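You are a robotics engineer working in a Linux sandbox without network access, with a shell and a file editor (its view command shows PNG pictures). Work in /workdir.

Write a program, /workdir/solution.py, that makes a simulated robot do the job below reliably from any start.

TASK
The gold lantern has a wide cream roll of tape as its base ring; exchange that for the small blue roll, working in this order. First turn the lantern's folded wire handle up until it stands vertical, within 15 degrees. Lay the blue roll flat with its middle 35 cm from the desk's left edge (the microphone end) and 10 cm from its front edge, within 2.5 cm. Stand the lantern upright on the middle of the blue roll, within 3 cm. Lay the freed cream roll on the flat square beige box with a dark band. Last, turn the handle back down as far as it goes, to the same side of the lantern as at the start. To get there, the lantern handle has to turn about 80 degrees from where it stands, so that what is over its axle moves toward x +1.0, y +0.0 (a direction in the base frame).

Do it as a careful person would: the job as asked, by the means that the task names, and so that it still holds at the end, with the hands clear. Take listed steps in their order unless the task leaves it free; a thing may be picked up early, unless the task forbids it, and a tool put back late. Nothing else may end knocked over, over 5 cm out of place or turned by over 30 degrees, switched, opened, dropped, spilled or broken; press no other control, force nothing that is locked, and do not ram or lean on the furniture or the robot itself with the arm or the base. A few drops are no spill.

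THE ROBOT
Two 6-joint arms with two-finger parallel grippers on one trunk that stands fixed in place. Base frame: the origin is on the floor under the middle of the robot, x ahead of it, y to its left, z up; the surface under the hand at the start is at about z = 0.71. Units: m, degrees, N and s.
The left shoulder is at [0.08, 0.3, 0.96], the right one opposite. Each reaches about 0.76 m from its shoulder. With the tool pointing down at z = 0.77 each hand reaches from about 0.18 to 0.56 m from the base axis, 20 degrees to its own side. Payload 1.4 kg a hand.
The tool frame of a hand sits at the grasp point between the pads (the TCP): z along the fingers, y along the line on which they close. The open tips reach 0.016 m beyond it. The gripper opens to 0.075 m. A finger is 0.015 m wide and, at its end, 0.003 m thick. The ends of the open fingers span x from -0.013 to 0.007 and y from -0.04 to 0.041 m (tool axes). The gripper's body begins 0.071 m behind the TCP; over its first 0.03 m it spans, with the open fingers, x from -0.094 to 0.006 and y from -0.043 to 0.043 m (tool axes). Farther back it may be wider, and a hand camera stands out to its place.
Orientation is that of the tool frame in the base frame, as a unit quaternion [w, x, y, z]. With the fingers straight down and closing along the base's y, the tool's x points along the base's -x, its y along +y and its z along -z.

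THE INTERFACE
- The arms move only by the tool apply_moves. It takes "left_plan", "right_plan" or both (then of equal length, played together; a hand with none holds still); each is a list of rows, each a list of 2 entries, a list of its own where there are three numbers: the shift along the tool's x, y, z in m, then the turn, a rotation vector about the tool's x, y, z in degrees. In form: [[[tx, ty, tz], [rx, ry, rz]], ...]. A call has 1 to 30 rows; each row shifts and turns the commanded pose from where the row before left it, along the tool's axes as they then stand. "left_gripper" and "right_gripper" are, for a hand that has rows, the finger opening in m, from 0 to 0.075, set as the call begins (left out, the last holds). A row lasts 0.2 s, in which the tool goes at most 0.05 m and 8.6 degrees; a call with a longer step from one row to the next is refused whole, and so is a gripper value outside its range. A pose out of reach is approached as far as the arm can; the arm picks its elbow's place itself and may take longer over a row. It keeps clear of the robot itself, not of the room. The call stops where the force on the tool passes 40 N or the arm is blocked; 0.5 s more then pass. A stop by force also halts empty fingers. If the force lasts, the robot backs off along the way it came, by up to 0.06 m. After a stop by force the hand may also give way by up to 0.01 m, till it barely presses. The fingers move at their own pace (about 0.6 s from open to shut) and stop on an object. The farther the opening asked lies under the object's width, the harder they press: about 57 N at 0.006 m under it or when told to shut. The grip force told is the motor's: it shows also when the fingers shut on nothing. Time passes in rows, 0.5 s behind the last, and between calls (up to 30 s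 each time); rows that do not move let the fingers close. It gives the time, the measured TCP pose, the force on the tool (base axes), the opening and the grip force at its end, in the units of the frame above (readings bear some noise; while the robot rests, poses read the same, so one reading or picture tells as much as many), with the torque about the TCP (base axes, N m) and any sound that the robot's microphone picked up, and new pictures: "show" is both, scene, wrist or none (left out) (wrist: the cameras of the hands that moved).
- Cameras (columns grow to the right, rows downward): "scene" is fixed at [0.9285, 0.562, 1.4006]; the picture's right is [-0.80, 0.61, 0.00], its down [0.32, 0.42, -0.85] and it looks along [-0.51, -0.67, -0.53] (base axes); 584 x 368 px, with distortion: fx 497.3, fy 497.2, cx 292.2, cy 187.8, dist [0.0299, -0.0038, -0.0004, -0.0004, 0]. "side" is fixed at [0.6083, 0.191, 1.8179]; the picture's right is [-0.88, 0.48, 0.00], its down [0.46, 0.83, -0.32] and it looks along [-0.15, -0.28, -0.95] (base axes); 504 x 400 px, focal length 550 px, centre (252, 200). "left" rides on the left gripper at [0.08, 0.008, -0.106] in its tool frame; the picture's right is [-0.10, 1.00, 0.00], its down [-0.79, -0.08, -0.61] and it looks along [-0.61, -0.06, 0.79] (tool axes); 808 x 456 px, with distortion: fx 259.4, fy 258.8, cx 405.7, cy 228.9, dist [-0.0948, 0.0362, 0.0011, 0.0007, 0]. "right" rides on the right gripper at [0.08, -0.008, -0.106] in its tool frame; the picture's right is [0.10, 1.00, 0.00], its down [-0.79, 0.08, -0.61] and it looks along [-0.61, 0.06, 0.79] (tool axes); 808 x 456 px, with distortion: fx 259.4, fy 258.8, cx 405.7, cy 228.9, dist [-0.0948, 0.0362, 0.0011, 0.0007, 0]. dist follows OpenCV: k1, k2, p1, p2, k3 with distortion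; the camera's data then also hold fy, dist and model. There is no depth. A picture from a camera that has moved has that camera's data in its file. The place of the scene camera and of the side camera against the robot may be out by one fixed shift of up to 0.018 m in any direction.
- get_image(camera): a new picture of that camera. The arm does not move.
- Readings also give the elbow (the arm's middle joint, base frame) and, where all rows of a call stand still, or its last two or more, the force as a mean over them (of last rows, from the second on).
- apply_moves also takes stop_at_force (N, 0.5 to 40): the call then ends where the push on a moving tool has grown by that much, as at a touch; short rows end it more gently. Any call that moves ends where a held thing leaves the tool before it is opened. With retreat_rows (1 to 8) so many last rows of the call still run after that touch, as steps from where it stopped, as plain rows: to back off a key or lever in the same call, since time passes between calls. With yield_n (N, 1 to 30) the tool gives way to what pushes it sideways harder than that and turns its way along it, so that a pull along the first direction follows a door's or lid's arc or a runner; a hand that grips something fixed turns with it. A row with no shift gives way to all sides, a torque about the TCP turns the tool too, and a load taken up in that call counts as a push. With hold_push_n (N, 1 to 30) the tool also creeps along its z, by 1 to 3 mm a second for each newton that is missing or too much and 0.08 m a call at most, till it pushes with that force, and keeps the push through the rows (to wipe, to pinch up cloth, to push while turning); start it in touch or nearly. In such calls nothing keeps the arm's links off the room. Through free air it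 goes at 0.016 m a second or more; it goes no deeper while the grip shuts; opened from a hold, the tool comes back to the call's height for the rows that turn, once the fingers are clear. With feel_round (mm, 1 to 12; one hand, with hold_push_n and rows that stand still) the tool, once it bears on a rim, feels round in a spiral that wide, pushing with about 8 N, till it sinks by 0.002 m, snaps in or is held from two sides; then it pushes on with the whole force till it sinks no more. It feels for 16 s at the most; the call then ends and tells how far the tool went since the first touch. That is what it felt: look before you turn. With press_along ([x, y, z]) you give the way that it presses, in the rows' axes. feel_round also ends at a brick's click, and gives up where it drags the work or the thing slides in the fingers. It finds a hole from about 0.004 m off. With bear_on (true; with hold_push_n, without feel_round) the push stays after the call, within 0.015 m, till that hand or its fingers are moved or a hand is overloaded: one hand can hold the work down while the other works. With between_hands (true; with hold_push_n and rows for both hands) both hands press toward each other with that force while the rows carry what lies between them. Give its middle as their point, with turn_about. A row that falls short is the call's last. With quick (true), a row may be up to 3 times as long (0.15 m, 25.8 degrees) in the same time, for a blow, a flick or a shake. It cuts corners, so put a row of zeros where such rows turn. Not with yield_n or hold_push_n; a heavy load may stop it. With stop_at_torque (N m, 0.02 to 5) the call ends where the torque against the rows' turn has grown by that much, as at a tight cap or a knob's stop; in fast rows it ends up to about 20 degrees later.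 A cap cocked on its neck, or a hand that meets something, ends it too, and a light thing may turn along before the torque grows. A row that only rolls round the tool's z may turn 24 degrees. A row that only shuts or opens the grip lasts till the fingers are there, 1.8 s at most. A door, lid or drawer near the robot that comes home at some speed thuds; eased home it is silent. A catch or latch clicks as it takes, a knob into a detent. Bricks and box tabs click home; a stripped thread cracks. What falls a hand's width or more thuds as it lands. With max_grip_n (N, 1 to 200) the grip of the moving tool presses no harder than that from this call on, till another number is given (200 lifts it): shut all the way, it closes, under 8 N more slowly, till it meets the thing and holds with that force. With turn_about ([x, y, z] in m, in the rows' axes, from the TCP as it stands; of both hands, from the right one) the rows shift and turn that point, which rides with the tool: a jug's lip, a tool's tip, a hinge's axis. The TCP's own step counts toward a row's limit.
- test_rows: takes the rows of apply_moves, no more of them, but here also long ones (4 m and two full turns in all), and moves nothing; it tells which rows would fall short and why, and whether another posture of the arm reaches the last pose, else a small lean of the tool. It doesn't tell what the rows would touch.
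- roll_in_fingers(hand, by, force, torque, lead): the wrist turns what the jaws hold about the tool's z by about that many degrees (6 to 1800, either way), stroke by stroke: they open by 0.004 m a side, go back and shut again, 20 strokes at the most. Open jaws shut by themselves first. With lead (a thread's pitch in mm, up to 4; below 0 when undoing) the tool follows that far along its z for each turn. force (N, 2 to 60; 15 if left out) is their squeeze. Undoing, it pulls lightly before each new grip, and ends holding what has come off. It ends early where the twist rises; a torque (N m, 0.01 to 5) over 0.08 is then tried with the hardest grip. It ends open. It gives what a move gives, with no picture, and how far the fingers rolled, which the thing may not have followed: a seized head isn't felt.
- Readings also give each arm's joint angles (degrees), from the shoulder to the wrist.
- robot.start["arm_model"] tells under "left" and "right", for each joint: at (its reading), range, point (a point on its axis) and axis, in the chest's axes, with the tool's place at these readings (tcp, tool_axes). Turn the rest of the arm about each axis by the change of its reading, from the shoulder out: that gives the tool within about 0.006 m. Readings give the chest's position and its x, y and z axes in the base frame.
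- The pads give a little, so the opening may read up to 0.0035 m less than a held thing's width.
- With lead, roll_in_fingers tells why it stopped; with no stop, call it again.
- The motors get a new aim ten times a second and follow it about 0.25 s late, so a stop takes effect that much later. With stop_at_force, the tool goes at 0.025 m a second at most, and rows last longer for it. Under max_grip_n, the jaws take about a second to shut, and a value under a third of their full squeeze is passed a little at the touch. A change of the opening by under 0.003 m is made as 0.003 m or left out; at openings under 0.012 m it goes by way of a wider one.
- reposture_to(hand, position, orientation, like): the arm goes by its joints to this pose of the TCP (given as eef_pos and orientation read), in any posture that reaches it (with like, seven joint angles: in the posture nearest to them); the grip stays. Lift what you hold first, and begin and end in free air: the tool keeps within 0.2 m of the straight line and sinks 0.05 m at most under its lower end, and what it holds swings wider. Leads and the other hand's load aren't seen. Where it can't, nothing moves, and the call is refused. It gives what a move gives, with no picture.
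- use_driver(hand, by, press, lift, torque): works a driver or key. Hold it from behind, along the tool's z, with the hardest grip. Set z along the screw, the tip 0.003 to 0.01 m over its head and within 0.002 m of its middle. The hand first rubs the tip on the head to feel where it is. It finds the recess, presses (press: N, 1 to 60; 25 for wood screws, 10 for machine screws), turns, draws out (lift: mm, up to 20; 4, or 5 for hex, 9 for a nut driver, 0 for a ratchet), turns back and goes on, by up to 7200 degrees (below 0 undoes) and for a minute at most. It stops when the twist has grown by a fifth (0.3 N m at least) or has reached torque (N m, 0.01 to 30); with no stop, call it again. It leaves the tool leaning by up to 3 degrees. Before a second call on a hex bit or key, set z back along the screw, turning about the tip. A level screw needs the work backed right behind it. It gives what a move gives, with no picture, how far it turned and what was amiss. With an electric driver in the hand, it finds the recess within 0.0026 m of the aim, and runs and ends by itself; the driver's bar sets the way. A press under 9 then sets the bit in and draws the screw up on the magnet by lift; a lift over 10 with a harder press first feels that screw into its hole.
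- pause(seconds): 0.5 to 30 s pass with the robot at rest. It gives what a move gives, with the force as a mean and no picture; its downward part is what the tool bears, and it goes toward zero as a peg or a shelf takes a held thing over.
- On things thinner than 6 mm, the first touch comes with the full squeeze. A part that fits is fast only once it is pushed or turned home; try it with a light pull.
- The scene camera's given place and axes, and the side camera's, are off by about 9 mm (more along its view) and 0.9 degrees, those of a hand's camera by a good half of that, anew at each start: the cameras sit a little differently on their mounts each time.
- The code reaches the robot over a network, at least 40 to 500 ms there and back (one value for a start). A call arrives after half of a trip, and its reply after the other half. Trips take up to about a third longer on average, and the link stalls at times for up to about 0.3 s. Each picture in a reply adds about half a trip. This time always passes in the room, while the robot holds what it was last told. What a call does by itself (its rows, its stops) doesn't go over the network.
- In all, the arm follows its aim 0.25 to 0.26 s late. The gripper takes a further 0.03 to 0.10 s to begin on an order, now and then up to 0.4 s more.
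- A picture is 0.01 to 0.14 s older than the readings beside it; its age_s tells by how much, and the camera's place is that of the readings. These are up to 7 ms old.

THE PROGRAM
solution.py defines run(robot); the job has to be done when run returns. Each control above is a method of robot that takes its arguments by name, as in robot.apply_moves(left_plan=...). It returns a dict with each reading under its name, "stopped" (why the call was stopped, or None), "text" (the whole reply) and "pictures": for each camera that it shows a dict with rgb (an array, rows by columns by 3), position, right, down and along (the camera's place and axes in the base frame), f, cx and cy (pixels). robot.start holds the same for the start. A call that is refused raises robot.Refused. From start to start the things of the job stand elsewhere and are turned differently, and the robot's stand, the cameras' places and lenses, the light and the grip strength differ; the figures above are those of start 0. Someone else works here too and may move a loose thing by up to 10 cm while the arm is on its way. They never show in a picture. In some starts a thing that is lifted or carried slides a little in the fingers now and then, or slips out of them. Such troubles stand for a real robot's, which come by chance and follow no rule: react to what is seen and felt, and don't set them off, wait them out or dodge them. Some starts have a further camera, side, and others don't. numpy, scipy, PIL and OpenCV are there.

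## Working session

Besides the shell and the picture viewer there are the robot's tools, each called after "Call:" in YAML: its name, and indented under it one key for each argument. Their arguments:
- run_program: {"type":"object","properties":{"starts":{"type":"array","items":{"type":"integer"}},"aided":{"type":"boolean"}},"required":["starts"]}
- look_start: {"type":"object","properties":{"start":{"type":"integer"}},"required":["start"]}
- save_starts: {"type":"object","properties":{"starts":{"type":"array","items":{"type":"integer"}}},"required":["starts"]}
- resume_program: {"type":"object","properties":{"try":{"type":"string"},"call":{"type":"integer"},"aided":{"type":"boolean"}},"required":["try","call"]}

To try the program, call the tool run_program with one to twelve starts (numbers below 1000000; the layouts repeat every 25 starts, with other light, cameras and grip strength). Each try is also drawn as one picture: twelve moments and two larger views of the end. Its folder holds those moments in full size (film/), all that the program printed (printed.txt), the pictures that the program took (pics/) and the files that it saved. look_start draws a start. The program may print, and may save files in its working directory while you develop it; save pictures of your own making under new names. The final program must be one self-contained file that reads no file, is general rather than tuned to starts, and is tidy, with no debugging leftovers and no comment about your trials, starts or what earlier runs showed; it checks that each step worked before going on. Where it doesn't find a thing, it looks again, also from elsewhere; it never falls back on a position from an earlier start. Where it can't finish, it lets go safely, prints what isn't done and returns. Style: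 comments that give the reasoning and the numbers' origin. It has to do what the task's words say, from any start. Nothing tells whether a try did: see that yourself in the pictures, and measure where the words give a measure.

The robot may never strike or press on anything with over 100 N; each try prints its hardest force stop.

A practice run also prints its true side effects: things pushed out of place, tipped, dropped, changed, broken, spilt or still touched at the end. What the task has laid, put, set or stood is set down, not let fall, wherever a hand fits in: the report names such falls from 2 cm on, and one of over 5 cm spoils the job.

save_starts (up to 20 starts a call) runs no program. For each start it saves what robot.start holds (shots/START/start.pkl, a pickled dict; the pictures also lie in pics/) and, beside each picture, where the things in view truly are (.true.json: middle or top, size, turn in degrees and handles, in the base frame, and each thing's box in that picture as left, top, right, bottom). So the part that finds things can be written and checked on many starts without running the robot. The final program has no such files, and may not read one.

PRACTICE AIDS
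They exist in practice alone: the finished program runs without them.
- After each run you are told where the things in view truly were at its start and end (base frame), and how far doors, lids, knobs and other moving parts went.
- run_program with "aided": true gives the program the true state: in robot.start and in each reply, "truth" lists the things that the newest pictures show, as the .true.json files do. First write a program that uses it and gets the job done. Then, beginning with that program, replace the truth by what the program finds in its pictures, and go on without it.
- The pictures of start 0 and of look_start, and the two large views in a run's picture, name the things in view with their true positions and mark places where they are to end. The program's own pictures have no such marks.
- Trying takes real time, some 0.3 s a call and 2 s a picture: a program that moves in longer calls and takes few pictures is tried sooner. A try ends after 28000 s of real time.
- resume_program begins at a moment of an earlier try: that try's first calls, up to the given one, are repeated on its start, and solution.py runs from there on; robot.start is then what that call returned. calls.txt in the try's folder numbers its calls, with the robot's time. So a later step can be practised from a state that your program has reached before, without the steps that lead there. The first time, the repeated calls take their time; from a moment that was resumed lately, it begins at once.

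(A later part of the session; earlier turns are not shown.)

```bash
cd /workdir && cat src/p2.py
```

```text
# ---------------------------------------------------------------- outlines
# An outline is an array of short pieces, each with two ends, that run with the brighter
# side on their left as the camera sees them.

def pieces(points):
    return np.stack([points[:-1], points[1:]], 1)


def line(start, end, step=0.012):
    count = max(1, round(np.linalg.norm(np.subtract(end, start)) / step))
    return pieces(np.linspace(start, end, count + 1))


def circle(radius, z, start=0, end=360):
    angles = np.radians(np.linspace(start, end, round(abs(end - start) / 12) + 1))
    return pieces(vector(radius * np.cos(angles), radius * np.sin(angles), z))


def barrel(radius, low, high, eye):
    """An upright cylinder from above: the near half of its foot, the far half of its top."""
    near = np.degrees(np.arctan2(eye[1], eye[0]))
    return np.vstack([circle(radius, low, near - 90, near + 90),
                      circle(radius, high, near + 90, near + 270)])


def mat_outline():
    """The mat's sides, short of their round corners, and the desk's front edge beside it."""
    back, right, z, corner = MAT_DEPTH, -MAT_WIDTH, MAT_TOP / 2, 0.015
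    return np.vstack([line([0, right + corner, z], [0, -corner, z]),
                      line([corner, 0, z], [back - corner, 0, z], 0.008),
                      line([back, -corner, z], [back, right + corner, z]),
                      line([back - corner, right, z], [corner, right, z]),
                      line([-0.001, 0.28, z], [-0.001, 0.01, z])])


def corner_outline():
    """The desk's front left corner, which is rounded, and what shows of its left edge."""
    radius = 0.035
    return np.vstack([line([0.14, 0, 0], [radius, 0, 0], 0.005),
                      circle(radius, 0, 90, 180) + [radius, -radius, 0]])


def blue_outline(eye=None):
    """With no eye given, only the top face."""
    outer = (circle(BLUE_RADIUS, BLUE_HEIGHT) if eye is None
             else barrel(BLUE_RADIUS, 0, BLUE_HEIGHT, eye))
    return np.vstack([outer, circle(BLUE_CORE, BLUE_HEIGHT, 360, 0)])


def cream_outline(eye=None):
    """The top face, which is brighter than the walls."""
    return np.vstack([circle(CREAM_RADIUS, CREAM_HEIGHT), circle(CREAM_HOLE, CREAM_HEIGHT, 360, 0)])


def lid_outline(start, end):
    """A strip of the box's lid, between two values of x."""
    half = BOX_HALF
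    corners = vector([start, end, end, start, start], [-half, -half, half, half, -half], BOX_HEIGHT)
    return np.vstack([line(*side, 0.007) for side in pieces(corners)])


def glow_outline(eye=None):
    """The lantern's bulb, and its ring round the dial."""
    ring = circle(RING_RADIUS, RING_HEIGHT)
    if eye is None:
        return np.vstack([ring, circle(BULB_RADIUS + 0.001, (BULB_LOW + BULB_HIGH) / 2)])
    bulb = barrel(BULB_RADIUS, BULB_LOW, BULB_HIGH, eye)
    return np.vstack([ring, bulb]) if eye[2] > RING_HEIGHT + 0.04 else bulb


def handle_points(angle, count=25):
    """The wire's middle line in the lantern's frame; a positive angle folds it toward -x."""
    bend, straight = np.linspace(0, np.pi, count), HANDLE_LENGTH - HANDLE_BEND
    legs = np.linspace(0.015, straight, count // 2, endpoint=False)
    out = np.r_[legs, straight + HANDLE_BEND * np.sin(bend), legs[::-1]]
    side = HANDLE_HALF * np.r_[np.ones_like(legs), np.cos(bend), -np.ones_like(legs)]
    angle = np.radians(angle)[..., None]
    return vector(-out * np.sin(angle), side, AXLE_HEIGHT + out * np.cos(angle))


def handle_outline(angle, eye):
    wire = pieces(handle_points(angle))
    left = np.cross(eye - wire, (wire[:, 1] - wire[:, 0])[:, None])
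    radius = WIRE_RADIUS + 0.004 * np.linalg.norm(eye - wire, axis=-1)    # blur adds a pixel
    left *= (radius / np.linalg.norm(left, axis=-1))[..., None]
    return np.vstack([wire - left, (wire + left)[:, ::-1]])


def finger_outline():
    """Both open fingers as the hand's camera sees them, in tool axes (fitted to pictures)."""
    outer = [[.0067, .0602, -.0639], [.0094, .0582, -.0539], [.0077, .0584, -.0480],
             [.0078, .0438, -.0134], [.0074, .0386, .0165]]
    tip = [[.0064, .0407, .0147], [.0063, .0380, .0149]]
    inner = [[-.0004, .0363, .0133], [-.0167, .0365, -.0045], [-.0441, .0384, -.0351]]
    finger = np.vstack([line(start, end, 0.0035) for part in (outer, tip, inner)
                        for start, end in zip(part, part[1:])])
    return np.vstack([finger[:, ::-1], finger * [1, -1, 1]])


# ---------------------------------------------------------------- pictures

def sample(image, pixels):
    """The image's values at these pixels; NaN outside it."""
    pixels = np.clip(pixels, -9, 9999).astype(np.float32)
    return cv2.remap(image, pixels[..., 0], pixels[..., 1], cv2.INTER_LINEAR,
                     borderMode=cv2.BORDER_CONSTANT, borderValue=np.nan)


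def given_pose(data):
    """A camera's pose in the base frame, as the robot tells it."""
    axes = np.transpose([data["right"], data["down"], data["along"]])
    return pose(data["position"], Rotation.from_matrix(axes).as_matrix())


class Picture:
    """A picture and its camera's pose.  Its channels are logarithms, so that an edge is as
    strong in any light and under any colour cast; the offsets calm the grain in the dark."""

    def __init__(self, data, camera):
        self.focal = np.array([data["f"], data.get("fy", data["f"])])
        self.centre = np.array([data["cx"], data["cy"]])
        self.distortion = data.get("dist", np.zeros(5))
        self.camera = camera
        rgb = cv2.GaussianBlur(data["rgb"].astype(np.float32), (0, 0), 0.8) + 12
        red, green, blue = cv2.split(np.log(rgb))
        self.light, self.blue = np.log(rgb.mean(2)), blue - red
        # Closing small dark gaps fills in the white glints on the gold wire.
        self.gold = cv2.morphologyEx(2 * red - 1.45 * green - 0.5 * blue, cv2.MORPH_CLOSE,
                                     cv2.getStructuringElement(cv2.MORPH_ELLIPSE, (5, 5)))

    def pixels(self, points, camera=None):
        camera = self.camera if camera is None else camera
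        local = (points - camera[:3, 3]) @ camera[:3, :3]
        depth = np.maximum(local[..., 2], 1e-3)
        x, y = local[..., 0] / depth, local[..., 1] / depth
        k1, k2, p1, p2, _ = self.distortion
        square = np.minimum(x * x + y * y, 6)   # the lens model holds no farther out
        radial = 1 + k1 * square + k2 * square**2
        return self.centre + self.focal * vector(
            x * radial + 2 * p1 * x * y + p2 * (square + 2 * x * x),
            y * radial + p1 * (square + 2 * y * y) + 2 * p2 * x * y)

    def hide(self, points):
        """Blank what lies behind the hull of these points."""
        hull = cv2.convexHull(self.pixels(points).astype(np.int32))
        for channel in (self.light, self.blue, self.gold):
            cv2.fillConvexPoly(channel, hull, np.nan)

    def search(self, channel, outline, area, yaws=(0,), cell=0.002):
        """How well an outline fits, from -1 to 1, for each yaw and each place in an area
        (x from, x to, y from, y to).  Gives the scores and their (x, y, yaw)."""
        pad = int(np.linalg.norm(outline[..., :2], axis=-1).max() / cell) + 2
        xs, ys = (np.arange(low - pad * cell, high + pad * cell, cell)
                  for low, high in np.reshape(area, (2, 2)))
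        scores = np.zeros((len(yaws), len(xs), len(ys)), np.float32)
        for z in np.unique(outline[:, 0, 2]):
            # The picture as seen from straight above, were all of it at this height.
            top = sample(channel, self.pixels(vector(xs[:, None], ys, z)))
            slope = np.nan_to_num(np.gradient(top))
            slope /= np.hypot(np.hypot(*slope), 0.06)
            slope = [cv2.GaussianBlur(part, (0, 0), 1.0) for part in slope]
            for score, yaw in zip(scores, yaws):
                level = outline[outline[:, 0, 2] == z] @ turn("Z", yaw).T
                left = np.cross(UP, level[:, 1] - level[:, 0])
                left /= np.linalg.norm(left, axis=1)[:, None] * len(outline)
                cells = np.rint(level.mean(1)[:, :2] / cell).astype(int) + pad
                for part, weight in zip(slope, left.T):
                    kernel = np.zeros((2 * pad + 1, 2 * pad + 1), np.float32)
                    np.add.at(kernel, tuple(cells.T), weight)
                    score += cv2.filter2D(part, -1, kernel)
        places = vector(xs[pad:-pad, None], ys[pad:-pad], np.array(yaws)[:, None, None])
        return scores[:, pad:-pad, pad:-pad], places


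def search_handle(picture, foot, yaws, angles):
    """For each yaw of the lantern and each angle of its handle, how well the wire lies on a
    gold streak, up to 1."""
    frames = pose(foot, turn("Z", yaws[:, None]))
    points = place(frames, handle_points(angles)).reshape(len(yaws) * len(angles), -1, 3)
    pixels = picture.pixels(points)
    left = np.gradient(pixels, axis=1)[..., ::-1] * [1, -1]
    distance = np.linalg.norm(points - picture.camera[:3, 3], axis=-1, keepdims=True)
    left *= ((3 + 2 * WIRE_RADIUS * picture.focal[0] / distance)
             / (np.linalg.norm(left, axis=-1, keepdims=True) + 1e-9))
    gold = cv2.GaussianBlur(picture.gold, (0, 0), 1.2)
    beside = np.maximum(sample(gold, pixels + left), sample(gold, pixels - left))
    streak = np.nan_to_num(sample(gold, pixels) - beside)
    return np.clip(streak / 0.2, -0.3, 1).mean(1).reshape(len(yaws), len(angles))


def best_place(scores, places):
    return places.reshape(-1, 3)[scores.argmax()], scores.max()


def fit_edges(image, pixels, first, reach):
    """Pull an outline onto an image's edges.  pixels(x) draws it for the unknowns x, each
    expected at 0 +- 1; edges are sought up to `reach` pixels from where the first guess has
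    them.  Gives x, its covariance, and how well each piece in view is borne out, from 0 to 1."""
    count = len(first)

    def across(x, reach):
        """The rise in brightness across each piece, and how the unknowns move the piece."""
        ends = pixels(x)
        along = ends[:, 1] - ends[:, 0]
        length = np.linalg.norm(along, axis=1)[:, None] + 1e-9
        left = along[:, ::-1] * [1, -1] / length
        offsets = left[:, None] * np.arange(-reach - 1, reach + 2)[:, None]
        profile = np.mean([sample(image, (ends[:, 0] + share * along)[:, None] + offsets)
                           for share in (1 / 6, 3 / 6, 5 / 6)], 0)
        rise = np.maximum(np.nan_to_num(profile[:, 2:] - profile[:, :-2]), 0) * (length < 60)
        motion = [((pixels(x + 0.01 * unit) - ends).mean(1) * left).sum(1) / 0.01
                  for unit in np.eye(count)]
        return rise, np.transpose(motion)

    def trust(rise):
        return rise**2 / (rise**2 + 0.12**2)

    # First try many random guesses against blurred edges, and breed the best with less blur.
    random = np.random.default_rng(0)
    rise, motion = across(first, reach)
    seen = rise.max(1) > 0
    rise, motion = trust(rise[seen]), motion[seen]
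    guesses = np.vstack([first, random.normal(size=(3000, count)) * 1.2])
    for blur in (6, 4, 3, 2, 1.5, 1, 0.7):
        wide = gaussian_filter1d(maximum_filter1d(rise, 2 * int(blur) + 1), blur / 2 + 0.3)
        wide[:, [0, -1]] = 0
        shifts = np.clip(np.rint((guesses - first) @ motion.T) + reach, 0, 2 * reach).astype(int)
        scores = wide[np.arange(len(wide)), shifts].sum(1) - (guesses**2).sum(1) / 2
        guesses = guesses[np.argsort(-scores)[:30]]
        stiffness = motion.T @ motion * count / (len(motion) + 1) / blur**2 + np.eye(count)
        spread = np.linalg.inv(np.linalg.cholesky(4 * stiffness))
        children = np.repeat(guesses, 40, 0) + random.normal(size=(1200, count)) @ spread
        guesses = np.vstack([guesses, children])
    x = guesses[0]

    # Then least squares on the nearest edge of each piece, with outliers weighed down.
    for near in (5, 4, 3, 3):
        rise, motion = across(x, near)
        offsets = np.arange(-near, near + 1)
        peak = np.clip((rise * np.exp(-0.5 * (offsets / (near - 1))**2)).argmax(1), 1, 2 * near - 1)
        before, top, after = (rise[np.arange(len(rise)), peak + i] for i in (-1, 0, 1))
        curve = np.minimum(before - 2 * top + after, -1e-6)
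        wanted = offsets[peak] + np.clip((before - after) / curve / 2, -1, 1)
        quality = trust(top) * (top >= np.maximum(before, after))
        step = np.zeros(count)
        for scale in (3, 2, 1.5, 1, 1, 1):
            support = quality / (1 + ((wanted - motion @ step) / scale)**2)**2
            stiffness = motion.T @ (motion * support[:, None]) + np.eye(count)
            step = np.linalg.solve(stiffness, motion.T @ (support * wanted) - x)
        x = x + step
    in_view = np.isfinite(sample(image, pixels(x))).all(1)
    return x, np.linalg.inv(stiffness), support[in_view]
```

```bash
cd /workdir && cat src/p3.py
```

```text
# ---------------------------------------------------------------- keeping clear
# Obstacles are cylinders, rows of (middle, axis, half length, radius).  The arm is a set
# of balls, rows of (middle, radius).

def rod(start, end, radius):
    start, span = np.array(start), np.subtract(end, start)
    length = np.linalg.norm(span)
    return np.r_[start + span / 2, span / length, length / 2, radius]


def post(foot, height, radius):
    return rod(foot, np.add(foot, height * UP), radius)


def clearances(balls, obstacles):
    """Each ball's distance from the nearest obstacle."""
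    balls, obstacles = balls.astype(np.float32), np.array(obstacles, np.float32)
    points, middles, axes = balls[..., :3], obstacles[:, :3], obstacles[:, 3:6]
    along = points @ axes.T - (middles * axes).sum(1)
    square = (points**2).sum(-1)[..., None] - 2 * points @ middles.T + (middles**2).sum(1)
    across = np.sqrt(np.maximum(square - along**2, 0)) - obstacles[:, 7]
    along = abs(along) - obstacles[:, 6]
    outside = np.hypot(np.maximum(along, 0), np.maximum(across, 0))
    return (outside + np.minimum(np.maximum(along, across), 0)).min(-1) - balls[..., 3]


def bulk(tools, links, gap, cargo=()):
    """Balls that fill the arm: cargo, fingers from their tips back, the gripper's body, its
    motor and camera (in tool axes, after the task's figures), then forearm and wrist."""
    finger = np.array([[-.001, .002, .009, .008], [-.006, .004, -.007, .012],
                       [-.008, .006, -.026, .015], [-.008, .009, -.052, .017],
                       [-.036, .004, -.048, .014]]) + [0, gap / 2, 0, 0]
    hand = np.vstack([*cargo, np.stack([finger, finger * [1, -1, 1, 1]], 1).reshape(-1, 4),
                      [[x, y, -.086, .024] for x in (-.012, -.044, -.076) for y in (-.03, .03)],
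                      [[-.044, 0, -.125, .034], [-.044, 0, -.165, .034]],
                      [[.03, 0, -.115, .014], [.085, 0, -.11, .02]]])
    shares = [[.75, .25, 0, 0], [.5, .5, 0, 0], [.25, .75, 0, 0], *np.eye(4)[1:]]
    middles = np.concatenate([place(tools, hand[:, :3]), shares @ links], -2)
    return vector(*np.moveaxis(middles, -1, 0), np.r_[hand[:, 3], [0.036] * 3, [0.042] * 3])


def glide(start, end, count):
    """Poses along the straight line from start to end, turning evenly."""
    return start @ twist(np.linspace(0, 1, count)[:, None] * between(start, end))


# The beam under the shoulders, in the base frame, as test_rows keeps the hands off it.
TRUNK = [post([0.165 - 3, 0, 0.79], 0.087, 3)]

COMFORT = 0.03      # more room than this is no better
TIGHT = 0.002       # with less room than this a move is not made


# ---------------------------------------------------------------- the arm

class Arm:
    """One arm, moved by where its fingers truly are in the mat's frame.

    What is wrong with the readings is kept in a Kalman filter of 16 numbers: the mat's x, y,
    z and yaw in the base frame, an offset for each joint, and a shift and turn of the hand.
    """

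    def __init__(self, robot, name):
        self.robot, self.name, self.side = robot, name, 1 if name == "left" else -1
        self.errors, self.doubt = np.zeros(16), np.zeros((16, 16))
        self.fingers = np.eye(4)    # the true tool, from where the camera's mount would have it
        self.backdrops = []         # pictures of the open fingers, to find that out
        self.picture = None         # the newest
        self.grip, self.weight = OPEN, 0.0
        self.read(robot.start)
        self.home = self.joints     # where it waits while the other arm works
        self.aim = self.joints - self.sag(self.joints, self.weight)
        self.mount = (np.linalg.inv(forward(self.joints, self.side)[0])
                      @ given_pose(robot.start["pictures"][name]))

    def assume_mat(self, corner):
        """Start the filter.  The spreads are those of a rough find and of the task's text."""
        self.errors = np.r_[corner[:2], 0, corner[2], np.zeros(12)]
        self.doubt = np.diag([0.03, 0.03, 0.003, 3] + [2] * 6 + [0.008] * 3 + [1] * 3)**2

    def read(self, reply):
        w, x, y, z = reply[f"{self.name}_orientation"]
        tool = pose(reply[f"{self.name}_eef_pos"], Rotation.from_quat([x, y, z, w]).as_matrix())
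        self.joints, self.gap = inverse(tool, self.side), reply[f"{self.name}_finger_gap"]

    def base(self, errors):
        return np.linalg.inv(pose(errors[:3] + DESK_HEIGHT * UP, turn("Z", errors[3])))

    def hand(self, errors):
        return (self.base(errors) @ forward(self.joints + errors[4:10], self.side)[0]
                @ twist(errors[10:]))

    @property
    def tool(self):
        return self.hand(self.errors) @ self.fingers

    def joints_for(self, tools):
        """What the joints read when the fingers are truly at these poses."""
        flange = np.linalg.inv(twist(self.errors[10:]) @ self.fingers)
        in_base = np.linalg.inv(self.base(self.errors)) @ tools @ flange
        return inverse(in_base, self.side) - self.errors[4:10]

    def sag(self, joints, weight):
        """How far the soft joints come to rest from their aim: a part that is always there,
        and a part from the weight in the hand (give in degrees per N m, as measured)."""
        if not weight:
            return np.array([0, 0, 1.5, -1, 0, 0])
        nudged = joints[..., None, :] + np.vstack([np.zeros(6), np.eye(6)])
        heights = forward(nudged, self.side)[0][..., 2, 3]
        levers = (heights[..., :1] - heights[..., 1:]) / np.radians(1)
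        return [0, 0, 1.5, -1, 0, 0] + weight * levers * [0, 0.75, 1.5, 4.0, 5.5, 5.5]

    # Seeing.

    def look(self):
        """Take a picture and tell from the mat in it where the camera is."""
        picture = self.photograph()
        picture.mat_seen = self.fit_mat(picture)
        return picture

    def find_mat(self):
        """Seek the mat anywhere ahead, for several guesses of the camera's error, and fit the
        likeliest places.  Starts the filter from the best, and tells whether it is the mat:
        that bears out about 100 pieces of the outline or more, and other things under 60."""
        self.assume_mat(np.zeros(3))
        picture, outline = self.photograph(), mat_outline()
        told, middle = picture.camera, np.array([MAT_DEPTH / 2, -MAT_WIDTH / 2, 0])
        scores = -1
        for tip in vector(*grid((-4, 0, 4), (-4, 0, 4), 0)):
            picture.camera = pose(told[:3, 3], spin(tip) @ told[:3, :3])
            tipped, places = picture.search(picture.light, outline - middle, (0.25, 1.0, -0.7, 0.5),
                                            np.arange(-75, 76, 3), 0.01)
            scores = np.maximum(scores, tipped)
        peaks = scores == maximum_filter(scores, 7)
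        fits = []
        for x, y, yaw in places[peaks][np.argsort(-scores[peaks])[:8]]:
            self.assume_mat(np.r_[([x, y, 0] - turn("Z", yaw) @ middle)[:2], yaw])
            fits.append((self.fit_mat(picture), self.errors, self.doubt))
        seen, self.errors, self.doubt = max(fits, key=lambda fit: fit[0])
        picture.camera = self.hand(self.errors) @ self.mount
        self.fits=fits;self.top=np.sort(scores[peaks])[::-1][:8]
        return seen > 80

    def fit_mat(self, picture):
        outline = mat_outline()
        return self.measure(picture, picture.light, lambda _: outline)[1].sum()

    def photograph(self):
        data = self.robot.get_image(camera=self.name)["pictures"][self.name]
        picture = self.picture = Picture(data, self.hand(self.errors) @ self.mount)
        if self.gap > OPEN - 0.002:
            self.backdrops.append(picture.light.copy())
        inside = self.gap / 2 - 0.002
        finger = np.array([[.009, inside, .02], [.009, inside + .008, .02], [-.002, inside, .02],
                           [.011, inside + .028, -.055], [-.085, inside, -.068],
                           [.011, inside, -.075]])
        body = np.array([[x, y, z] for x in (.012, -.09) for y in (-.06, .06)
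                         for z in (-.066, -.12)])
        for part in (finger, finger * [1, -1, 1], body):
            picture.hide(place(self.tool, part))
        return picture

    def measure(self, picture, channel, outline, spread=(), reach=40, least=0.0):
        """Fit outline(unknowns) and the camera's pose to the newest picture.  The unknowns are
        expected at 0 +- spread.  Gives them and the support of the pieces in view; the filter
        learns from the fit if the mean support is at least `least`."""
        hand = self.hand(self.errors)
        slopes = np.transpose([between(hand, self.hand(self.errors + 1e-3 * unit)) / 1e-3
                               for unit in np.eye(16)])
        root = np.linalg.cholesky(slopes @ self.doubt @ slopes.T)
        modes = self.doubt @ np.linalg.solve(root, slopes).T    # the six that move the camera

        def pixels(x):
            camera = self.hand(self.errors + modes @ x[:6]) @ self.mount
            return picture.pixels(outline(x[6:] * spread), camera)

        x, doubt, support = fit_edges(channel, pixels, np.zeros(6 + len(spread)), reach)
        support = np.r_[support, np.zeros(5)]   # so that a few pieces in view prove nothing
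        if support.mean() >= least:
            self.errors = self.errors + modes @ x[:6]
            self.doubt = self.doubt - modes @ (np.eye(6) - doubt[:6, :6]) @ modes.T
            picture.camera = self.hand(self.errors) @ self.mount
        return x[6:] * spread, support

    def find_fingers(self):
        """The camera sits up to 17 mm off its told place on the gripper.  The mean of several
        pictures blurs all but the fingers, whose outline then gives the true place."""
        image, outline = np.mean(self.backdrops, 0), finger_outline()
        spread = np.array([0.004, 0.004, 0.008, 0.4, 0.4, 0.4])     # most along its view

        def pixels(x):
            return self.picture.pixels(outline, self.mount @ twist(x * spread))

        fits = [fit_edges(image, pixels, fit_edges(image, pixels, first, 45)[0], 20)
                for first in np.random.default_rng(0).normal(size=(6, 6))]
        x, _, support = max(fits, key=lambda fit: fit[2].sum())
        self.fingers = self.mount @ np.linalg.inv(self.mount @ twist(x * spread))
        return support.mean()

    # Planning.

    def room(self, tools, obstacles, gap, cargo=(), weight=0.0):
        """The least clearance at each pose.  A degree from a joint's end counts as 3 mm."""
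        joints = self.joints_for(tools)
        aims = joints - self.sag(joints, weight)
        slack = 0.003 * np.minimum(aims - JOINT_LOW, JOINT_HIGH - aims).min(-1)
        # The robot guards its trunk by the aims, wherever the arm truly is.
        trunk = clearances(bulk(*forward(aims, self.side), gap), TRUNK).min(-1)
        links = place(self.base(self.errors), forward(joints + self.errors[4:10], self.side)[1])
        balls = bulk(tools, links, gap, cargo)
        over_desk = balls[..., 2] - balls[..., 3] - MAT_TOP
        over_desk[..., :len(cargo) + 6] += COMFORT    # fingers and cargo have their work there
        things = np.minimum(over_desk, clearances(balls, obstacles)).min(-1)
        return np.minimum.reduce([slack, trunk, things])

    def at_home(self):
        """The tool's pose there, and the arm as obstacles."""
        flange, links = forward(self.home + self.errors[4:10], self.side)
        base = self.base(self.errors)
        tool, links = base @ flange @ twist(self.errors[10:]) @ self.fingers, place(base, links)
        hand = place(tool, np.array([[-.02, 0, .02], [-.04, 0, -.17], [.1, 0, -.11]]))
        return tool, [rod(links[0], links[1], 0.045), rod(links[1], links[3], 0.06),
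                      rod(hand[0], hand[1], 0.07), rod(hand[1], hand[2], 0.03)]

    def route(self, goal, obstacles, gap, cargo=()):
        """A clear way to the goal, and its least room: the straight line, bent by three sine
        waves that a cross-entropy search picks.  Cargo stays level, low and over the desk,
        so that it comes to no harm if it slips."""
        straight = glide(self.tool, goal, 32)
        waves = np.sin(np.pi * np.linspace(0, 1, 32)[:, None] * [1, 2, 3])
        freedom = [.06, .06, .004, 0, 0, 25] if len(cargo) else [.06, .06, .08, 15, 15, 20]
        spread, centre = np.outer([1, 0.5, 0.3], freedom), np.zeros((3, 6))
        random, bends = np.random.default_rng(0), np.zeros((1, 3, 6))
        for round_ in range(14):
            offsets = waves @ bends
            offsets[..., 2] = np.maximum(offsets[..., 2], 0)
            ways = pose(straight[:, :3, 3] + offsets[..., :3],
                        spin(offsets[..., 3:]) @ straight[:, :3, :3])
            room = self.room(ways, obstacles, gap, cargo, self.weight)
            if len(cargo):
                depth = place(ways, np.mean(cargo, 0)[None, :3])[..., 0, 0]
                room = np.minimum(room, depth)
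            lack = np.maximum(COMFORT - room, 0) / COMFORT
            jumps = abs(np.diff(self.joints_for(ways), axis=1)).max((1, 2))
            cost = ((lack**3).mean(1) + (lack**3).max(1) + np.maximum(jumps - 12, 0)
                    + 0.004 * ((bends / np.maximum(freedom, 0.001))**2).sum((1, 2)))
            order = np.argsort(cost)
            way, least = ways[order[0]], room[order[0]]
            if round_ == 0 and least.min() >= min(least[0], least[-1], COMFORT) - 0.002 > TIGHT:
                break
            if round_:
                centre = bends[order[:12]].mean(0)
                spread = 0.6 * bends[order[:12]].std(0) + 0.4 * spread
            bends = np.vstack([bends[order[:1]], centre + spread * random.normal(size=(100, 3, 6))])
        return way, least

    # Moving.

    def send(self, rows, **options):
        reply = self.robot.apply_moves(**{f"{self.name}_plan": rows,
                                          f"{self.name}_gripper": self.grip}, **options)
        before = self.joints
        self.read(reply)
        # Play and flex make the hand's error drift as the joints move.
        drift = min(abs(self.joints - before).max() / 20, 1) + 0.02
        self.doubt[10:, 10:] += drift * np.diag([0.002] * 3 + [0.4] * 3)**2
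        return reply

    def follow(self, tools, step=0.03, weight=None):
        """Move through these poses, at most `step` a row.  Rows shift the aim, not the tool, so
        they are reckoned from where the joints are now.  With a weight given, the aim takes
        it up or puts it down on the way.  Tells whether the call ran to its end."""
        joints = np.vstack([self.joints, self.joints_for(np.array(tools))])
        rest = self.joints - self.aim - self.sag(self.joints, self.weight)
        self.weight = self.weight if weight is None else weight
        aims = np.vstack([self.aim, (joints - self.sag(joints, self.weight) - rest)[1:]])
        aims[1:] = np.clip(aims[1:], JOINT_LOW - [0, 0, 4, 0, 0, 0], JOINT_HIGH - 0.5)
        poses = forward(aims, self.side)[0]
        moves = np.array([between(*pair) for pair in zip(poses, poses[1:])])
        lengths = np.maximum(np.linalg.norm(moves[:, :3], axis=1) / step,
                             np.linalg.norm(moves[:, 3:], axis=1) / (200 * step))
        marks = np.r_[0, np.cumsum(lengths + 1e-6)]
        even = np.linspace(0, marks[-1], int(marks[-1] * 1.1) + 2)
        aims = vector(*(np.interp(even, marks, column) for column in aims.T))
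        poses = forward(aims, self.side)[0]
        rows = [between(*pair).reshape(2, 3).tolist() for pair in zip(poses, poses[1:])]
        for first in range(0, len(rows), 30):
            reply = self.send(rows[first:first + 30])
            self.aim = aims[min(first + 30, len(rows))]
            if reply["stopped"] or "out of reach" in reply["text"]:
                self.aim = self.joints - self.sag(self.joints, self.weight)
                return False
        return True

    def move(self, goal, step=0.012, within=0.002, weight=None):
        """Go straight to a pose, then take out what the joints' friction has left."""
        for _ in range(3):
            if not self.follow(glide(self.tool, goal, 6)[1:], step, weight):
                return False
            if np.linalg.norm(between(self.tool, goal)[:3]) < within:
                break
        return True

    def set_down(self, depth):
        """Lower the load by about this much, then on in small steps until the hand stays
        behind.  The arm is so soft that such a step presses with less than 2 N."""
        going = self.follow([raised(self.tool, -depth)], 0.004, weight=0)
        for _ in range(6):
            height = self.tool[2, 3]
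            going = going and self.follow([raised(self.tool, -0.005)], 0.004)
            if height - self.tool[2, 3] < 0.002:
                break
        if going:
            self.follow([raised(self.tool, 0.004)], 0.004)

    def set_grip(self, opening):
        self.grip = opening
        self.send([[[0, 0, 0], [0, 0, 0]]] * 4)
```

```bash
cd /workdir && cat src/p4.py
```

```text
# ---------------------------------------------------------------- the job

# What is to be kept clear of on this desk, from its front left corner.
FIXTURES = np.array([
    rod([.085, -.277, .128], [.185, -.095, .183], .033),    # microphone
    post([.035, -.098, 0], .115, .035),                     # its clamp
    rod([.035, -.098, .09], [.27, -.068, .118], .022),      # its arm
    rod([.26, -.068, .14], [.175, -.113, .19], .035),       # its forearm
    post([.21, .055, 0], .19, .09),                         # headset
    post([.321, -.324, 0], .172, .042),                     # tumbler
    rod([.372, -.57, .115], [.372, -.41, .115], .042),      # phone
    rod([.40, -.90, .11], [.40, -.59, .11], .075),          # small screen
    rod([.44, -.60, 0], [1.0, -.60, 0], 2),                 # large screen and all behind it
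    post([.207, -1.0, 0], .048, .06),                       # trackball
    post([.089, -1.02, 0], .025, .055)])                    # palm pad

WORK_AREA = np.array([-0.01, 0.34, -0.62, 0.30])
SIZES = {"blue": (BLUE_HEIGHT, BLUE_RADIUS), "cream": (CREAM_HEIGHT, CREAM_RADIUS),
         "box": (BOX_HEIGHT, 1.2 * BOX_HALF), "lantern": (DISH_HEIGHT, DISH_RADIUS)}
LANTERN_WEIGHT = 4.5        # N, as the arm's sag tells it
WIRE_GAP, CAGE_GAP = 0.045, 0.014
WIRE_SEAT = np.array([-0.004, 0, -0.005])   # the wire's place between the fingers, tool axes
ATTEMPTS = 5


def apart(one, other):
    return np.linalg.norm((one - other)[:2])


def yaw_of(frame):
    return np.degrees(np.arctan2(frame[1, 0], frame[0, 0]))


def astride(lantern, angle, spot, skew, tilt, heading):
    """The tool's pose with the wire between its fingers, `spot` degrees round the bend from
    its top, and with the pads turned by `skew` out of the loop's plane."""
    point = vector(0, -HANDLE_HALF * np.sin(np.radians(spot)),
                   HANDLE_LENGTH - HANDLE_BEND * (1 - np.cos(np.radians(spot))))
    rotation = turn("X", spot) @ facing(heading, tilt, -np.sign(heading) * skew)
    handle = lantern @ pose(AXLE_HEIGHT * UP, turn("Y", -angle))
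    return handle @ pose(point, rotation) @ pose(-WIRE_SEAT)


def backed(tool, distance=0.055):
    return tool @ pose(-distance * UP)


class Job:
    def __init__(self, robot):
        self.robot = robot
        self.right, self.left = Arm(robot, "right"), Arm(robot, "left")
        self.arm = self.right       # the one at work; the other waits at home
        self.left_edge = None
        self.places = {}            # the pose of the middle of each thing's foot
        self.handle = None          # its angle, positive to the side where it lay at first

    def at(self, name):
        return self.places[name][:3, 3]

    def other(self, arm):
        return self.left if arm is self.right else self.right

    # Getting about.

    def obstacles(self, arm, without=()):
        found = [*(FIXTURES + np.eye(8)[1] * self.left_edge), *self.other(arm).at_home()[1]]
        found += [post(self.at(name), *SIZES[name]) for name in self.places if name not in without]
        if "lantern" in self.places and "lantern" not in without:
            foot = self.at("lantern")
            found += [post(foot * [1, 1, 0], foot[2] + DISH_HEIGHT + 0.003, CREAM_RADIUS),
                      post(foot, RING_HEIGHT + 0.008, RING_RADIUS + 0.002)]
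            if "handle" not in without:
                wire = place(self.places["lantern"], handle_points(self.handle, 7))
                found += [rod(*ends, 0.006) for ends in pieces(wire[[0, *range(3, 10), -1]])]
        return found

    def travel(self, goal, without=(), cargo=(), step=0.03):
        arm = self.arm
        way, room = arm.route(goal, self.obstacles(arm, without), arm.grip, cargo)
        if room.min() < min(TIGHT, room[0] - TIGHT):
            raise Trouble("no clear way for the hand")
        return arm.follow(way[1:], step)

    def go_home(self):
        self.travel(self.arm.at_home()[0])

    def best_arm(self, plan):
        """Stay with the arm at work, unless it is cramped and the other has more room.
        plan(arm) gives the room and the way to do a thing; this gives the way."""
        room, way = plan(self.arm)
        if room < 0.012 and plan(self.other(self.arm))[0] > max(room + 0.006, TIGHT):
            self.go_home()
            self.arm = self.other(self.arm)
            for heading in (-30, 0, 30):    # a few views set its model right
                self.look_at(self.at("lantern"), 0.36, heading, 15)
            room, way = plan(self.arm)
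        if room < TIGHT:
            raise Trouble("neither hand has room for it")
        return way

    def look_at(self, target, distance, heading, tilt):
        """Look from as near to this direction as there is room for.  The target is put 17
        degrees over the picture's middle, clear of the fingers."""
        arm = self.arm
        headings, tilts, leans, distances = grid(np.arange(-120, 121, 15), (0, 15, 30, 45),
                                                 (-30, -15, 0, 15, 30), (1, 1.25, 1.5))
        rotations = facing(headings, tilts, leans)
        sight = arm.mount[:3, :3] @ [0, -0.29, 0.96]
        aimed = arm.mount[:3, 3] + distance * distances[:, None] * sight
        tools = pose(target - (rotations @ aimed[..., None])[..., 0], rotations)
        turned = np.degrees(Rotation.from_matrix(rotations @ facing(heading, tilt).T).magnitude())
        scores = (np.minimum(arm.room(tools, self.obstacles(arm), OPEN), COMFORT)
                  - 0.0002 * turned - 0.015 * distances)
        arm.grip = OPEN
        self.travel(tools[scores.argmax()])
        return arm.look()

    # Finding things.

    def survey(self):
        """Raise both hands over everything, and get the bearings of the mat and the desk.
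        Until the mat is found, places are in the base frame, with z from the desk top."""
        right, left = self.right, self.left
        for arm, over in ((left, [0.30, 0.42, 0.34]), (right, [0.34, -0.22, 0.32])):
            arm.follow([pose(arm.tool[:3, 3] + 0.14 * UP, facing(0, 15)), pose(over, facing(0, 20))])
            arm.home = arm.joints
        for y, heading in ((-0.10, 35), (-0.35, -25), (-0.22, 0), (None, None)):
            if right.find_mat():
                break
            if y is None:
                raise Trouble("the desk mat is not to be seen")
            right.assume_mat(np.zeros(3))
            right.follow([pose([0.32, y, 0.34], facing(heading, 15))])
        for name in ("lantern", "blue", "box"):
            self.spot(name, right.picture)
        left.assume_mat(np.zeros(3))
        left.errors[:4], left.doubt[:4, :4] = right.errors[:4], right.doubt[:4, :4]
        self.find_left_edge()

    def find_left_edge(self):
        """Look down at the desk's front edge, from where both the mat and the corner show."""
        arm, outline, found = self.left, corner_outline(), []
        for y in (0.25, 0.32, 0.20, 0.40):
            arm.follow(glide(arm.tool, pose([-0.03, y, 0.32], facing(0, 10)), 4)[1:])
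            picture = arm.look()
            scores, places = picture.search(picture.light, outline, (-0.008, 0.008, 0.15, 0.9))
            scores = scores[0].max(0)
            if scores.max() > 0.6:      # the desk ends at the first such corner
                first = np.argmax(scores > 0.6)
                found.append(places[0, 0, first + scores[first:first + 6].argmax(), 1])
            if len(found) > 1 and abs(found[-1] - found[-2]) < 0.008:
                break
        arm.follow(glide(arm.tool, arm.at_home()[0], 4)[1:])
        self.found = found
        if not found:
            raise Trouble("the desk's left edge is not to be seen")
        self.left_edge = np.median(found)

    def spot(self, name, picture, area=WORK_AREA, level=None):
        """Find a thing in the newest picture and note its place; tells whether it was there."""
        if name == "lantern":
            return self.spot_lantern(picture)
        lift = (MAT_TOP if level is None else level) * UP
        if name == "box":
            channel, band = picture.light, BOX_HALF - BOX_BAND
            outline, yaws = lid_outline(-BOX_HALF, band), np.arange(0, 360, 6)
            scores, places = picture.search(channel, outline + lift, area, yaws, 0.003)
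            scores = 0.6 * scores + 0.4 * picture.search(
                picture.blue, lid_outline(band, BOX_HALF) + lift, area, yaws, 0.003)[0]
        else:
            channel = picture.blue if name == "blue" else picture.light
            outline = blue_outline() if name == "blue" else cream_outline()
            scores, places = picture.search(channel, outline + lift, area)
        (x, y, yaw), score = best_place(scores, places)
        if score < {"blue": 0.42, "cream": 0.35, "box": 0.5}[name]:
            return False
        foot = np.array([x, y, MAT_TOP * (y < 0) if level is None else level])
        if name == "blue":
            outline = blue_outline(picture.camera[:3, 3] - foot)

        def frame(change):
            return pose(foot + [*change[:2], 0], turn("Z", yaw + change[2]))

        change, support = self.arm.measure(picture, channel, lambda c: place(frame(c), outline),
                                           [0.01, 0.01, 3 * (name == "box")], 15, least=0.2)
        if support.mean() >= 0.2:
            self.places[name] = frame(change)
        return support.mean() >= 0.2

    def spot_lantern(self, picture):
        """Its glow gives the place and the height it stands at; the wire gives the rest."""
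        lift = 0.02 * UP
        scores, places = picture.search(picture.light, glow_outline() + lift, WORK_AREA)
        scores += picture.search(-picture.gold, glow_outline() + lift, WORK_AREA)[0]
        (x, y, _), score = best_place(scores / 2, places)
        if score < 0.48:
            return False
        foot = lift + [x, y, 0]
        outline = glow_outline(picture.camera[:3, 3] - foot)[:, ::-1] + foot
        foot = foot + self.arm.measure(picture, picture.gold, lambda shift: outline + shift,
                                       [0.01, 0.01, 0.012], 15)[0]
        yaws, angles = np.arange(-90, 90, 3.0), np.arange(-86, 87, 2.0)
        known = "lantern" in self.places
        # Seen edge on, the loop fits nearly as well turned; lean toward the yaw it had.
        leaning = 0.002 * abs(yaws[:, None]) * known
        if known:
            yaws += yaw_of(self.places["lantern"])
        scores = search_handle(picture, foot, yaws, angles) - leaning
        if scores.max() < 0.27:
            return False
        yaw, angle = yaws[scores.argmax() // len(angles)], angles[scores.argmax() % len(angles)]
        if not known and angle < 0:
            yaw, angle = yaw + 180, -angle
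        return self.track_lantern(picture, pose(foot, turn("Z", yaw)), angle,
                                  [0.004, 0.004, 0.003, 1, 1, 3, 4])

    def track_lantern(self, picture, lantern, angle, spread):
        """Fit glow and wire, with this much doubt in x, y, z, three turns and the angle."""
        eye = (np.linalg.inv(lantern) @ picture.camera)[:3, 3]
        glow = glow_outline(eye)[:, ::-1]

        def outline(change):
            return place(lantern @ twist(change[:6]),
                         np.vstack([glow, handle_outline(angle + change[6], eye)]))

        change, support = self.arm.measure(picture, picture.gold, outline, spread, 25, least=0.15)
        if support.mean() >= 0.15:
            self.places["lantern"], self.handle = lantern @ twist(change[:6]), angle + change[6]
        return support.mean() >= 0.15

    def find(self, name, level=None):
        """Look where the thing was last seen, then from other sides, then over the whole desk."""
        views = []
        if name in self.places and name == "lantern":
            headings = (60, 30, 0) if self.handle > 40 else (30, 0, 60)
            views = [(self.at(name) + [-0.03, 0, 0.08], 0.30, heading, 20) for heading in headings]
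        elif name in self.places:
            views = [(self.at(name), 0.30, heading, 15) for heading in (0, 50, -40)]
        views += [(np.array([0.12, y, 0]), 0.42, heading, 15)
                  for heading in (0, 50) for y in (-0.2, -0.4, 0.0)]
        for view in views:
            if self.spot(name, self.look_at(*view), level=level):
                return
        raise Trouble(f"the {name} is not to be seen")

    # The handle.

    def choose_wire_grip(self, lanterns, angles, spots, weight=0.0):
        """The way to take the wire that leaves the most room all along.  The pads should face
        the way the wire goes; a folded handle can only be had from above, with them skewed."""
        spot, folded, upright, tilt, heading = grid(
            spots, (-55, -45, -35), (0, 15, 30, 45), range(-30, 61, 15), (90, -90))

        def grips(lantern, angle, i=slice(None)):
            skew = upright[i] + (folded[i] - upright[i]) * angle / HANDLE_STOP
            return astride(lantern, angle, spot[i], skew, tilt[i], heading[i])

        def plan(arm):
            tools = [grips(*pair) for pair in zip(lanterns, angles)]
            tools += [backed(tools[0]), backed(tools[-1])]
            room = arm.room(np.array(tools), self.obstacles(arm, ("handle",)), WIRE_GAP,
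                            weight=weight).min(0)
            best = np.argmax(np.minimum(room, COMFORT) - 0.00015 * (
                abs(spot) + 1.5 * abs(tilt) + abs(folded + 35) + abs(upright - 30) / 2))
            self.choice = room[best], spot[best], folded[best], upright[best], tilt[best], heading[best]
            return room[best], lambda lantern, angle: grips(lantern, angle, best)

        return self.best_arm(plan)

    def reach_wire(self, grip):
        """Bring the fingers astride the wire, looking again on the way in."""
        arm = self.arm
        arm.find_fingers()
        arm.grip = WIRE_GAP
        self.travel(backed(grip(self.places["lantern"], self.handle)))
        for distance in (0.025, 0):
            if not (self.track_lantern(arm.look(), self.places["lantern"], self.handle,
                                       [0.002, 0.002, 0.001, 0.3, 0.3, 2, 2])
                    and arm.move(backed(grip(self.places["lantern"], self.handle), distance))):
                self.let_go_of_wire()
                return False
        return True

    def let_go_of_wire(self):
        self.arm.set_grip(WIRE_GAP)
        self.arm.follow([backed(self.arm.tool)], 0.012)

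    def swing_handle(self, end):
        """Lead the wire along its arc between fingers that do not quite close on it, so that
        a millimetre's error does not drag the lantern."""
        grip = self.choose_wire_grip([self.places["lantern"]] * 5, np.linspace(self.handle, end, 5),
                                     (0, 30, 60, -30, -60))
        if not self.reach_wire(grip):
            return
        arm = self.arm
        arm.set_grip(CAGE_GAP)
        lantern, start = self.places["lantern"], self.handle
        # The wire trails by half the play in the fingers, which is about 2 degrees.
        beyond = end + np.sign(end - start) * (3.5 if end else 1.5)
        for leg in pieces(np.linspace(start, beyond, int(abs(beyond - start) / 15) + 2)):
            arm.follow([grip(lantern, angle) for angle in np.linspace(*leg, 5)[1:]], 0.008)
        arm.follow([grip(lantern, beyond)], 0.004)
        arm.follow([grip(lantern, end)], 0.004)
        self.handle = end
        self.let_go_of_wire()

    def turn_handle(self, end, within):
        for _ in range(ATTEMPTS):
            self.find("lantern")
            if abs(self.handle - end) < within:
                return
            self.swing_handle(end)
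        raise Trouble("the handle does not follow")

    # Carrying.

    def carry(self, name, put, target, over, weight=0.0):
        """Lift what the fingers hold just clear of the height `over`, and take it to above
        the target, where the tool's pose is `put`.  Tells whether it is still held."""
        arm, (height, radius) = self.arm, SIZES[name]
        angles = np.radians(np.arange(0, 360, 45))
        rim = vector(np.cos(angles), np.sin(angles), 0) * (radius - height / 2) + height / 2 * UP
        cargo = vector(*place(np.linalg.inv(arm.tool), self.at(name) + rim).T, height / 2)
        foot, held = np.linalg.inv(arm.tool) @ self.places[name], arm.gap
        clear = max(over, self.at(name)[2]) + 0.012
        low_things = [other for other in self.places if other == name or other != "lantern"]
        going = (arm.move(raised(arm.tool, clear - self.at(name)[2]), 0.008, 0.004, weight)
                 and self.travel(raised(put, clear - target[2]), low_things, cargo, 0.01))
        self.places[name] = arm.tool @ foot
        return going and arm.gap > held - 0.003

    def move_roll(self, name, target):
        """One try at taking a roll to a place."""
        blue, (height, radius) = name == "blue", SIZES[name]
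        # The blue roll goes between the fingers whole; the cream one is taken by its wall.
        width = 2 * radius if blue else radius - CREAM_HOLE
        opening = min(width + 0.03, OPEN)
        tilts, sides, headings = np.meshgrid(np.arange(15, 66, 5), [0] if blue else [-1, 1],
                                             np.arange(-120, 121, 10), indexing="ij")
        rotations = facing(headings, tilts)
        seat = vector(0, sides * (radius - width / 2), 0.007)
        grips = pose((height / 2 + 0.001) * UP - (rotations @ seat[..., None])[..., 0], rotations)

        def plan(arm):
            """Tilt and side stay; the heading may change on the way, as the roll is round."""
            obstacles = self.obstacles(arm, (name,) if blue else (name, "box"))
            here, there = (np.minimum(COMFORT, np.minimum(*arm.room(
                np.array([pose(foot + lift * UP) @ grips for lift in (0, 0.06)]), obstacles, opening)))
                for foot in (self.at(name), target))
            here, there = here[..., :, None], there[..., None, :]
            before, after = headings[..., :, None], headings[..., None, :]
            room = np.minimum(here, there)
            scores = (room + 0.2 * (here + there) - 0.0002 * abs(tilts - 35)[..., None]
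                      - 0.00004 * (abs(before - after) + abs(before) + abs(after)))
            best = tilt, side, first, last = np.unravel_index(scores.argmax(), scores.shape)
            self.choice = room[best], tilts[tilt, 0, 0], side, headings[0, 0, first], headings[0, 0, last]
            return room[best], (grips[tilt, side, first], pose(target) @ grips[tilt, side, last])

        take, put = self.best_arm(plan)
        arm = self.arm
        arm.find_fingers()
        arm.grip = opening
        self.travel(raised(pose(self.at(name)) @ take, 0.07))
        for lift in (0.035, 0.012):
            near = np.repeat(self.at(name)[:2], 2) + [-0.025, 0.025, -0.025, 0.025]
            if not self.spot(name, arm.look(), near, self.at(name)[2]):
                return
            arm.move(raised(pose(self.at(name)) @ take, lift))
        arm.move(pose(self.at(name)) @ take, 0.006, 0.003)
        arm.set_grip(0)
        if (abs(arm.gap + 0.001 - width) < 0.006
                and self.carry(name, put, target, MAT_TOP + BOX_HEIGHT)):
            arm.look()
            arm.move(raised(put, 0.012), within=0.003)
            arm.set_down(0.01)
            self.places[name] = pose(target)
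        arm.set_grip(opening)
        arm.follow([raised(arm.tool, 0.06)], 0.012)

    def move_lantern(self):
        """One try at taking the lantern by its handle onto the blue roll."""
        # Square to the desk, the handle would pass the microphone's tip by 8 mm; turned by
        # 20 degrees and set 4 mm to the right, it has over 20.
        start, target = self.places["lantern"], self.at("blue") + [0, -0.004, BLUE_HEIGHT]
        end = pose(target, turn("Z", 20 + 180 * round((yaw_of(start) - 20) / 180)))
        grip = self.choose_wire_grip([start, raised(start, 0.02), raised(end, 0.03), end],
                                     [self.handle] * 4, (0,), LANTERN_WEIGHT)
        if not self.reach_wire(grip):
            return
        arm = self.arm
        arm.set_grip(0)
        if (abs(arm.gap - 2 * WIRE_RADIUS) < 0.003 and self.carry(
                "lantern", grip(end, self.handle), target, MAT_TOP + CREAM_HEIGHT, LANTERN_WEIGHT)):
            # It swings and may slide in the fingers, so see where its foot hangs.
            for height in (0.014, 0.010):
                self.track_lantern(arm.look(), self.places["lantern"], self.handle,
                                   [0.006, 0.006, 0.003, 3, 3, 4, 3])
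                foot = np.linalg.inv(arm.tool) @ self.places["lantern"]
                arm.move(pose(target + height * UP - self.at("lantern")) @ arm.tool, 0.004, 0.003)
                self.places["lantern"] = arm.tool @ foot
            arm.set_down(0.008)
            self.places["lantern"] = end
        arm.weight = 0.0
        self.let_go_of_wire()

    # The five steps.  Each looks first, and ends only when a look has shown it done.

    def raise_handle(self):
        self.turn_handle(0, 7)
        self.places["cream"] = pose(self.at("lantern") * [1, 1, 0] + MAT_TOP * UP)

    def lay_blue(self):
        goal = np.array([GOAL_FROM_FRONT, self.left_edge - GOAL_FROM_LEFT, 0])
        for _ in range(ATTEMPTS):
            self.find("blue")
            if apart(self.at("blue"), goal) < 0.011:
                return
            self.move_roll("blue", goal)
        raise Trouble("the blue roll does not get to its place")

    def stand_lantern(self):
        for _ in range(ATTEMPTS):
            self.turn_handle(0, 10)
            if apart(self.at("lantern"), self.at("blue")) < 0.014:
                return
            self.move_lantern()
        raise Trouble("the lantern does not get onto the blue roll")

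    def lay_cream(self):
        self.find("box")
        self.find("cream")
        for _ in range(ATTEMPTS):
            self.move_roll("cream", self.at("box") + BOX_HEIGHT * UP)
            on_box = apart(self.at("cream"), self.at("box")) < BOX_HALF
            self.find("cream", MAT_TOP + BOX_HEIGHT * on_box)
            if apart(self.at("cream"), self.at("box")) < 0.015:
                return
        raise Trouble("the cream roll does not get onto the box")

    def fold_handle(self):
        self.turn_handle(HANDLE_STOP, 3.5)


    def give_up(self):
        """Set down what is held, and get the hand out of the way if there is room."""
        arm = self.arm
        if arm.grip == 0:
            arm.set_down(0.01)
            arm.set_grip(min(arm.gap + 0.03, OPEN))
            arm.follow([backed(arm.tool)], 0.012)


def run(robot):
    job = Job(robot)
    job.survey()
    job.raise_handle()
    job.lay_blue()
    job.stand_lantern()
    job.lay_cream()
    job.fold_handle()
    job.go_home()
```

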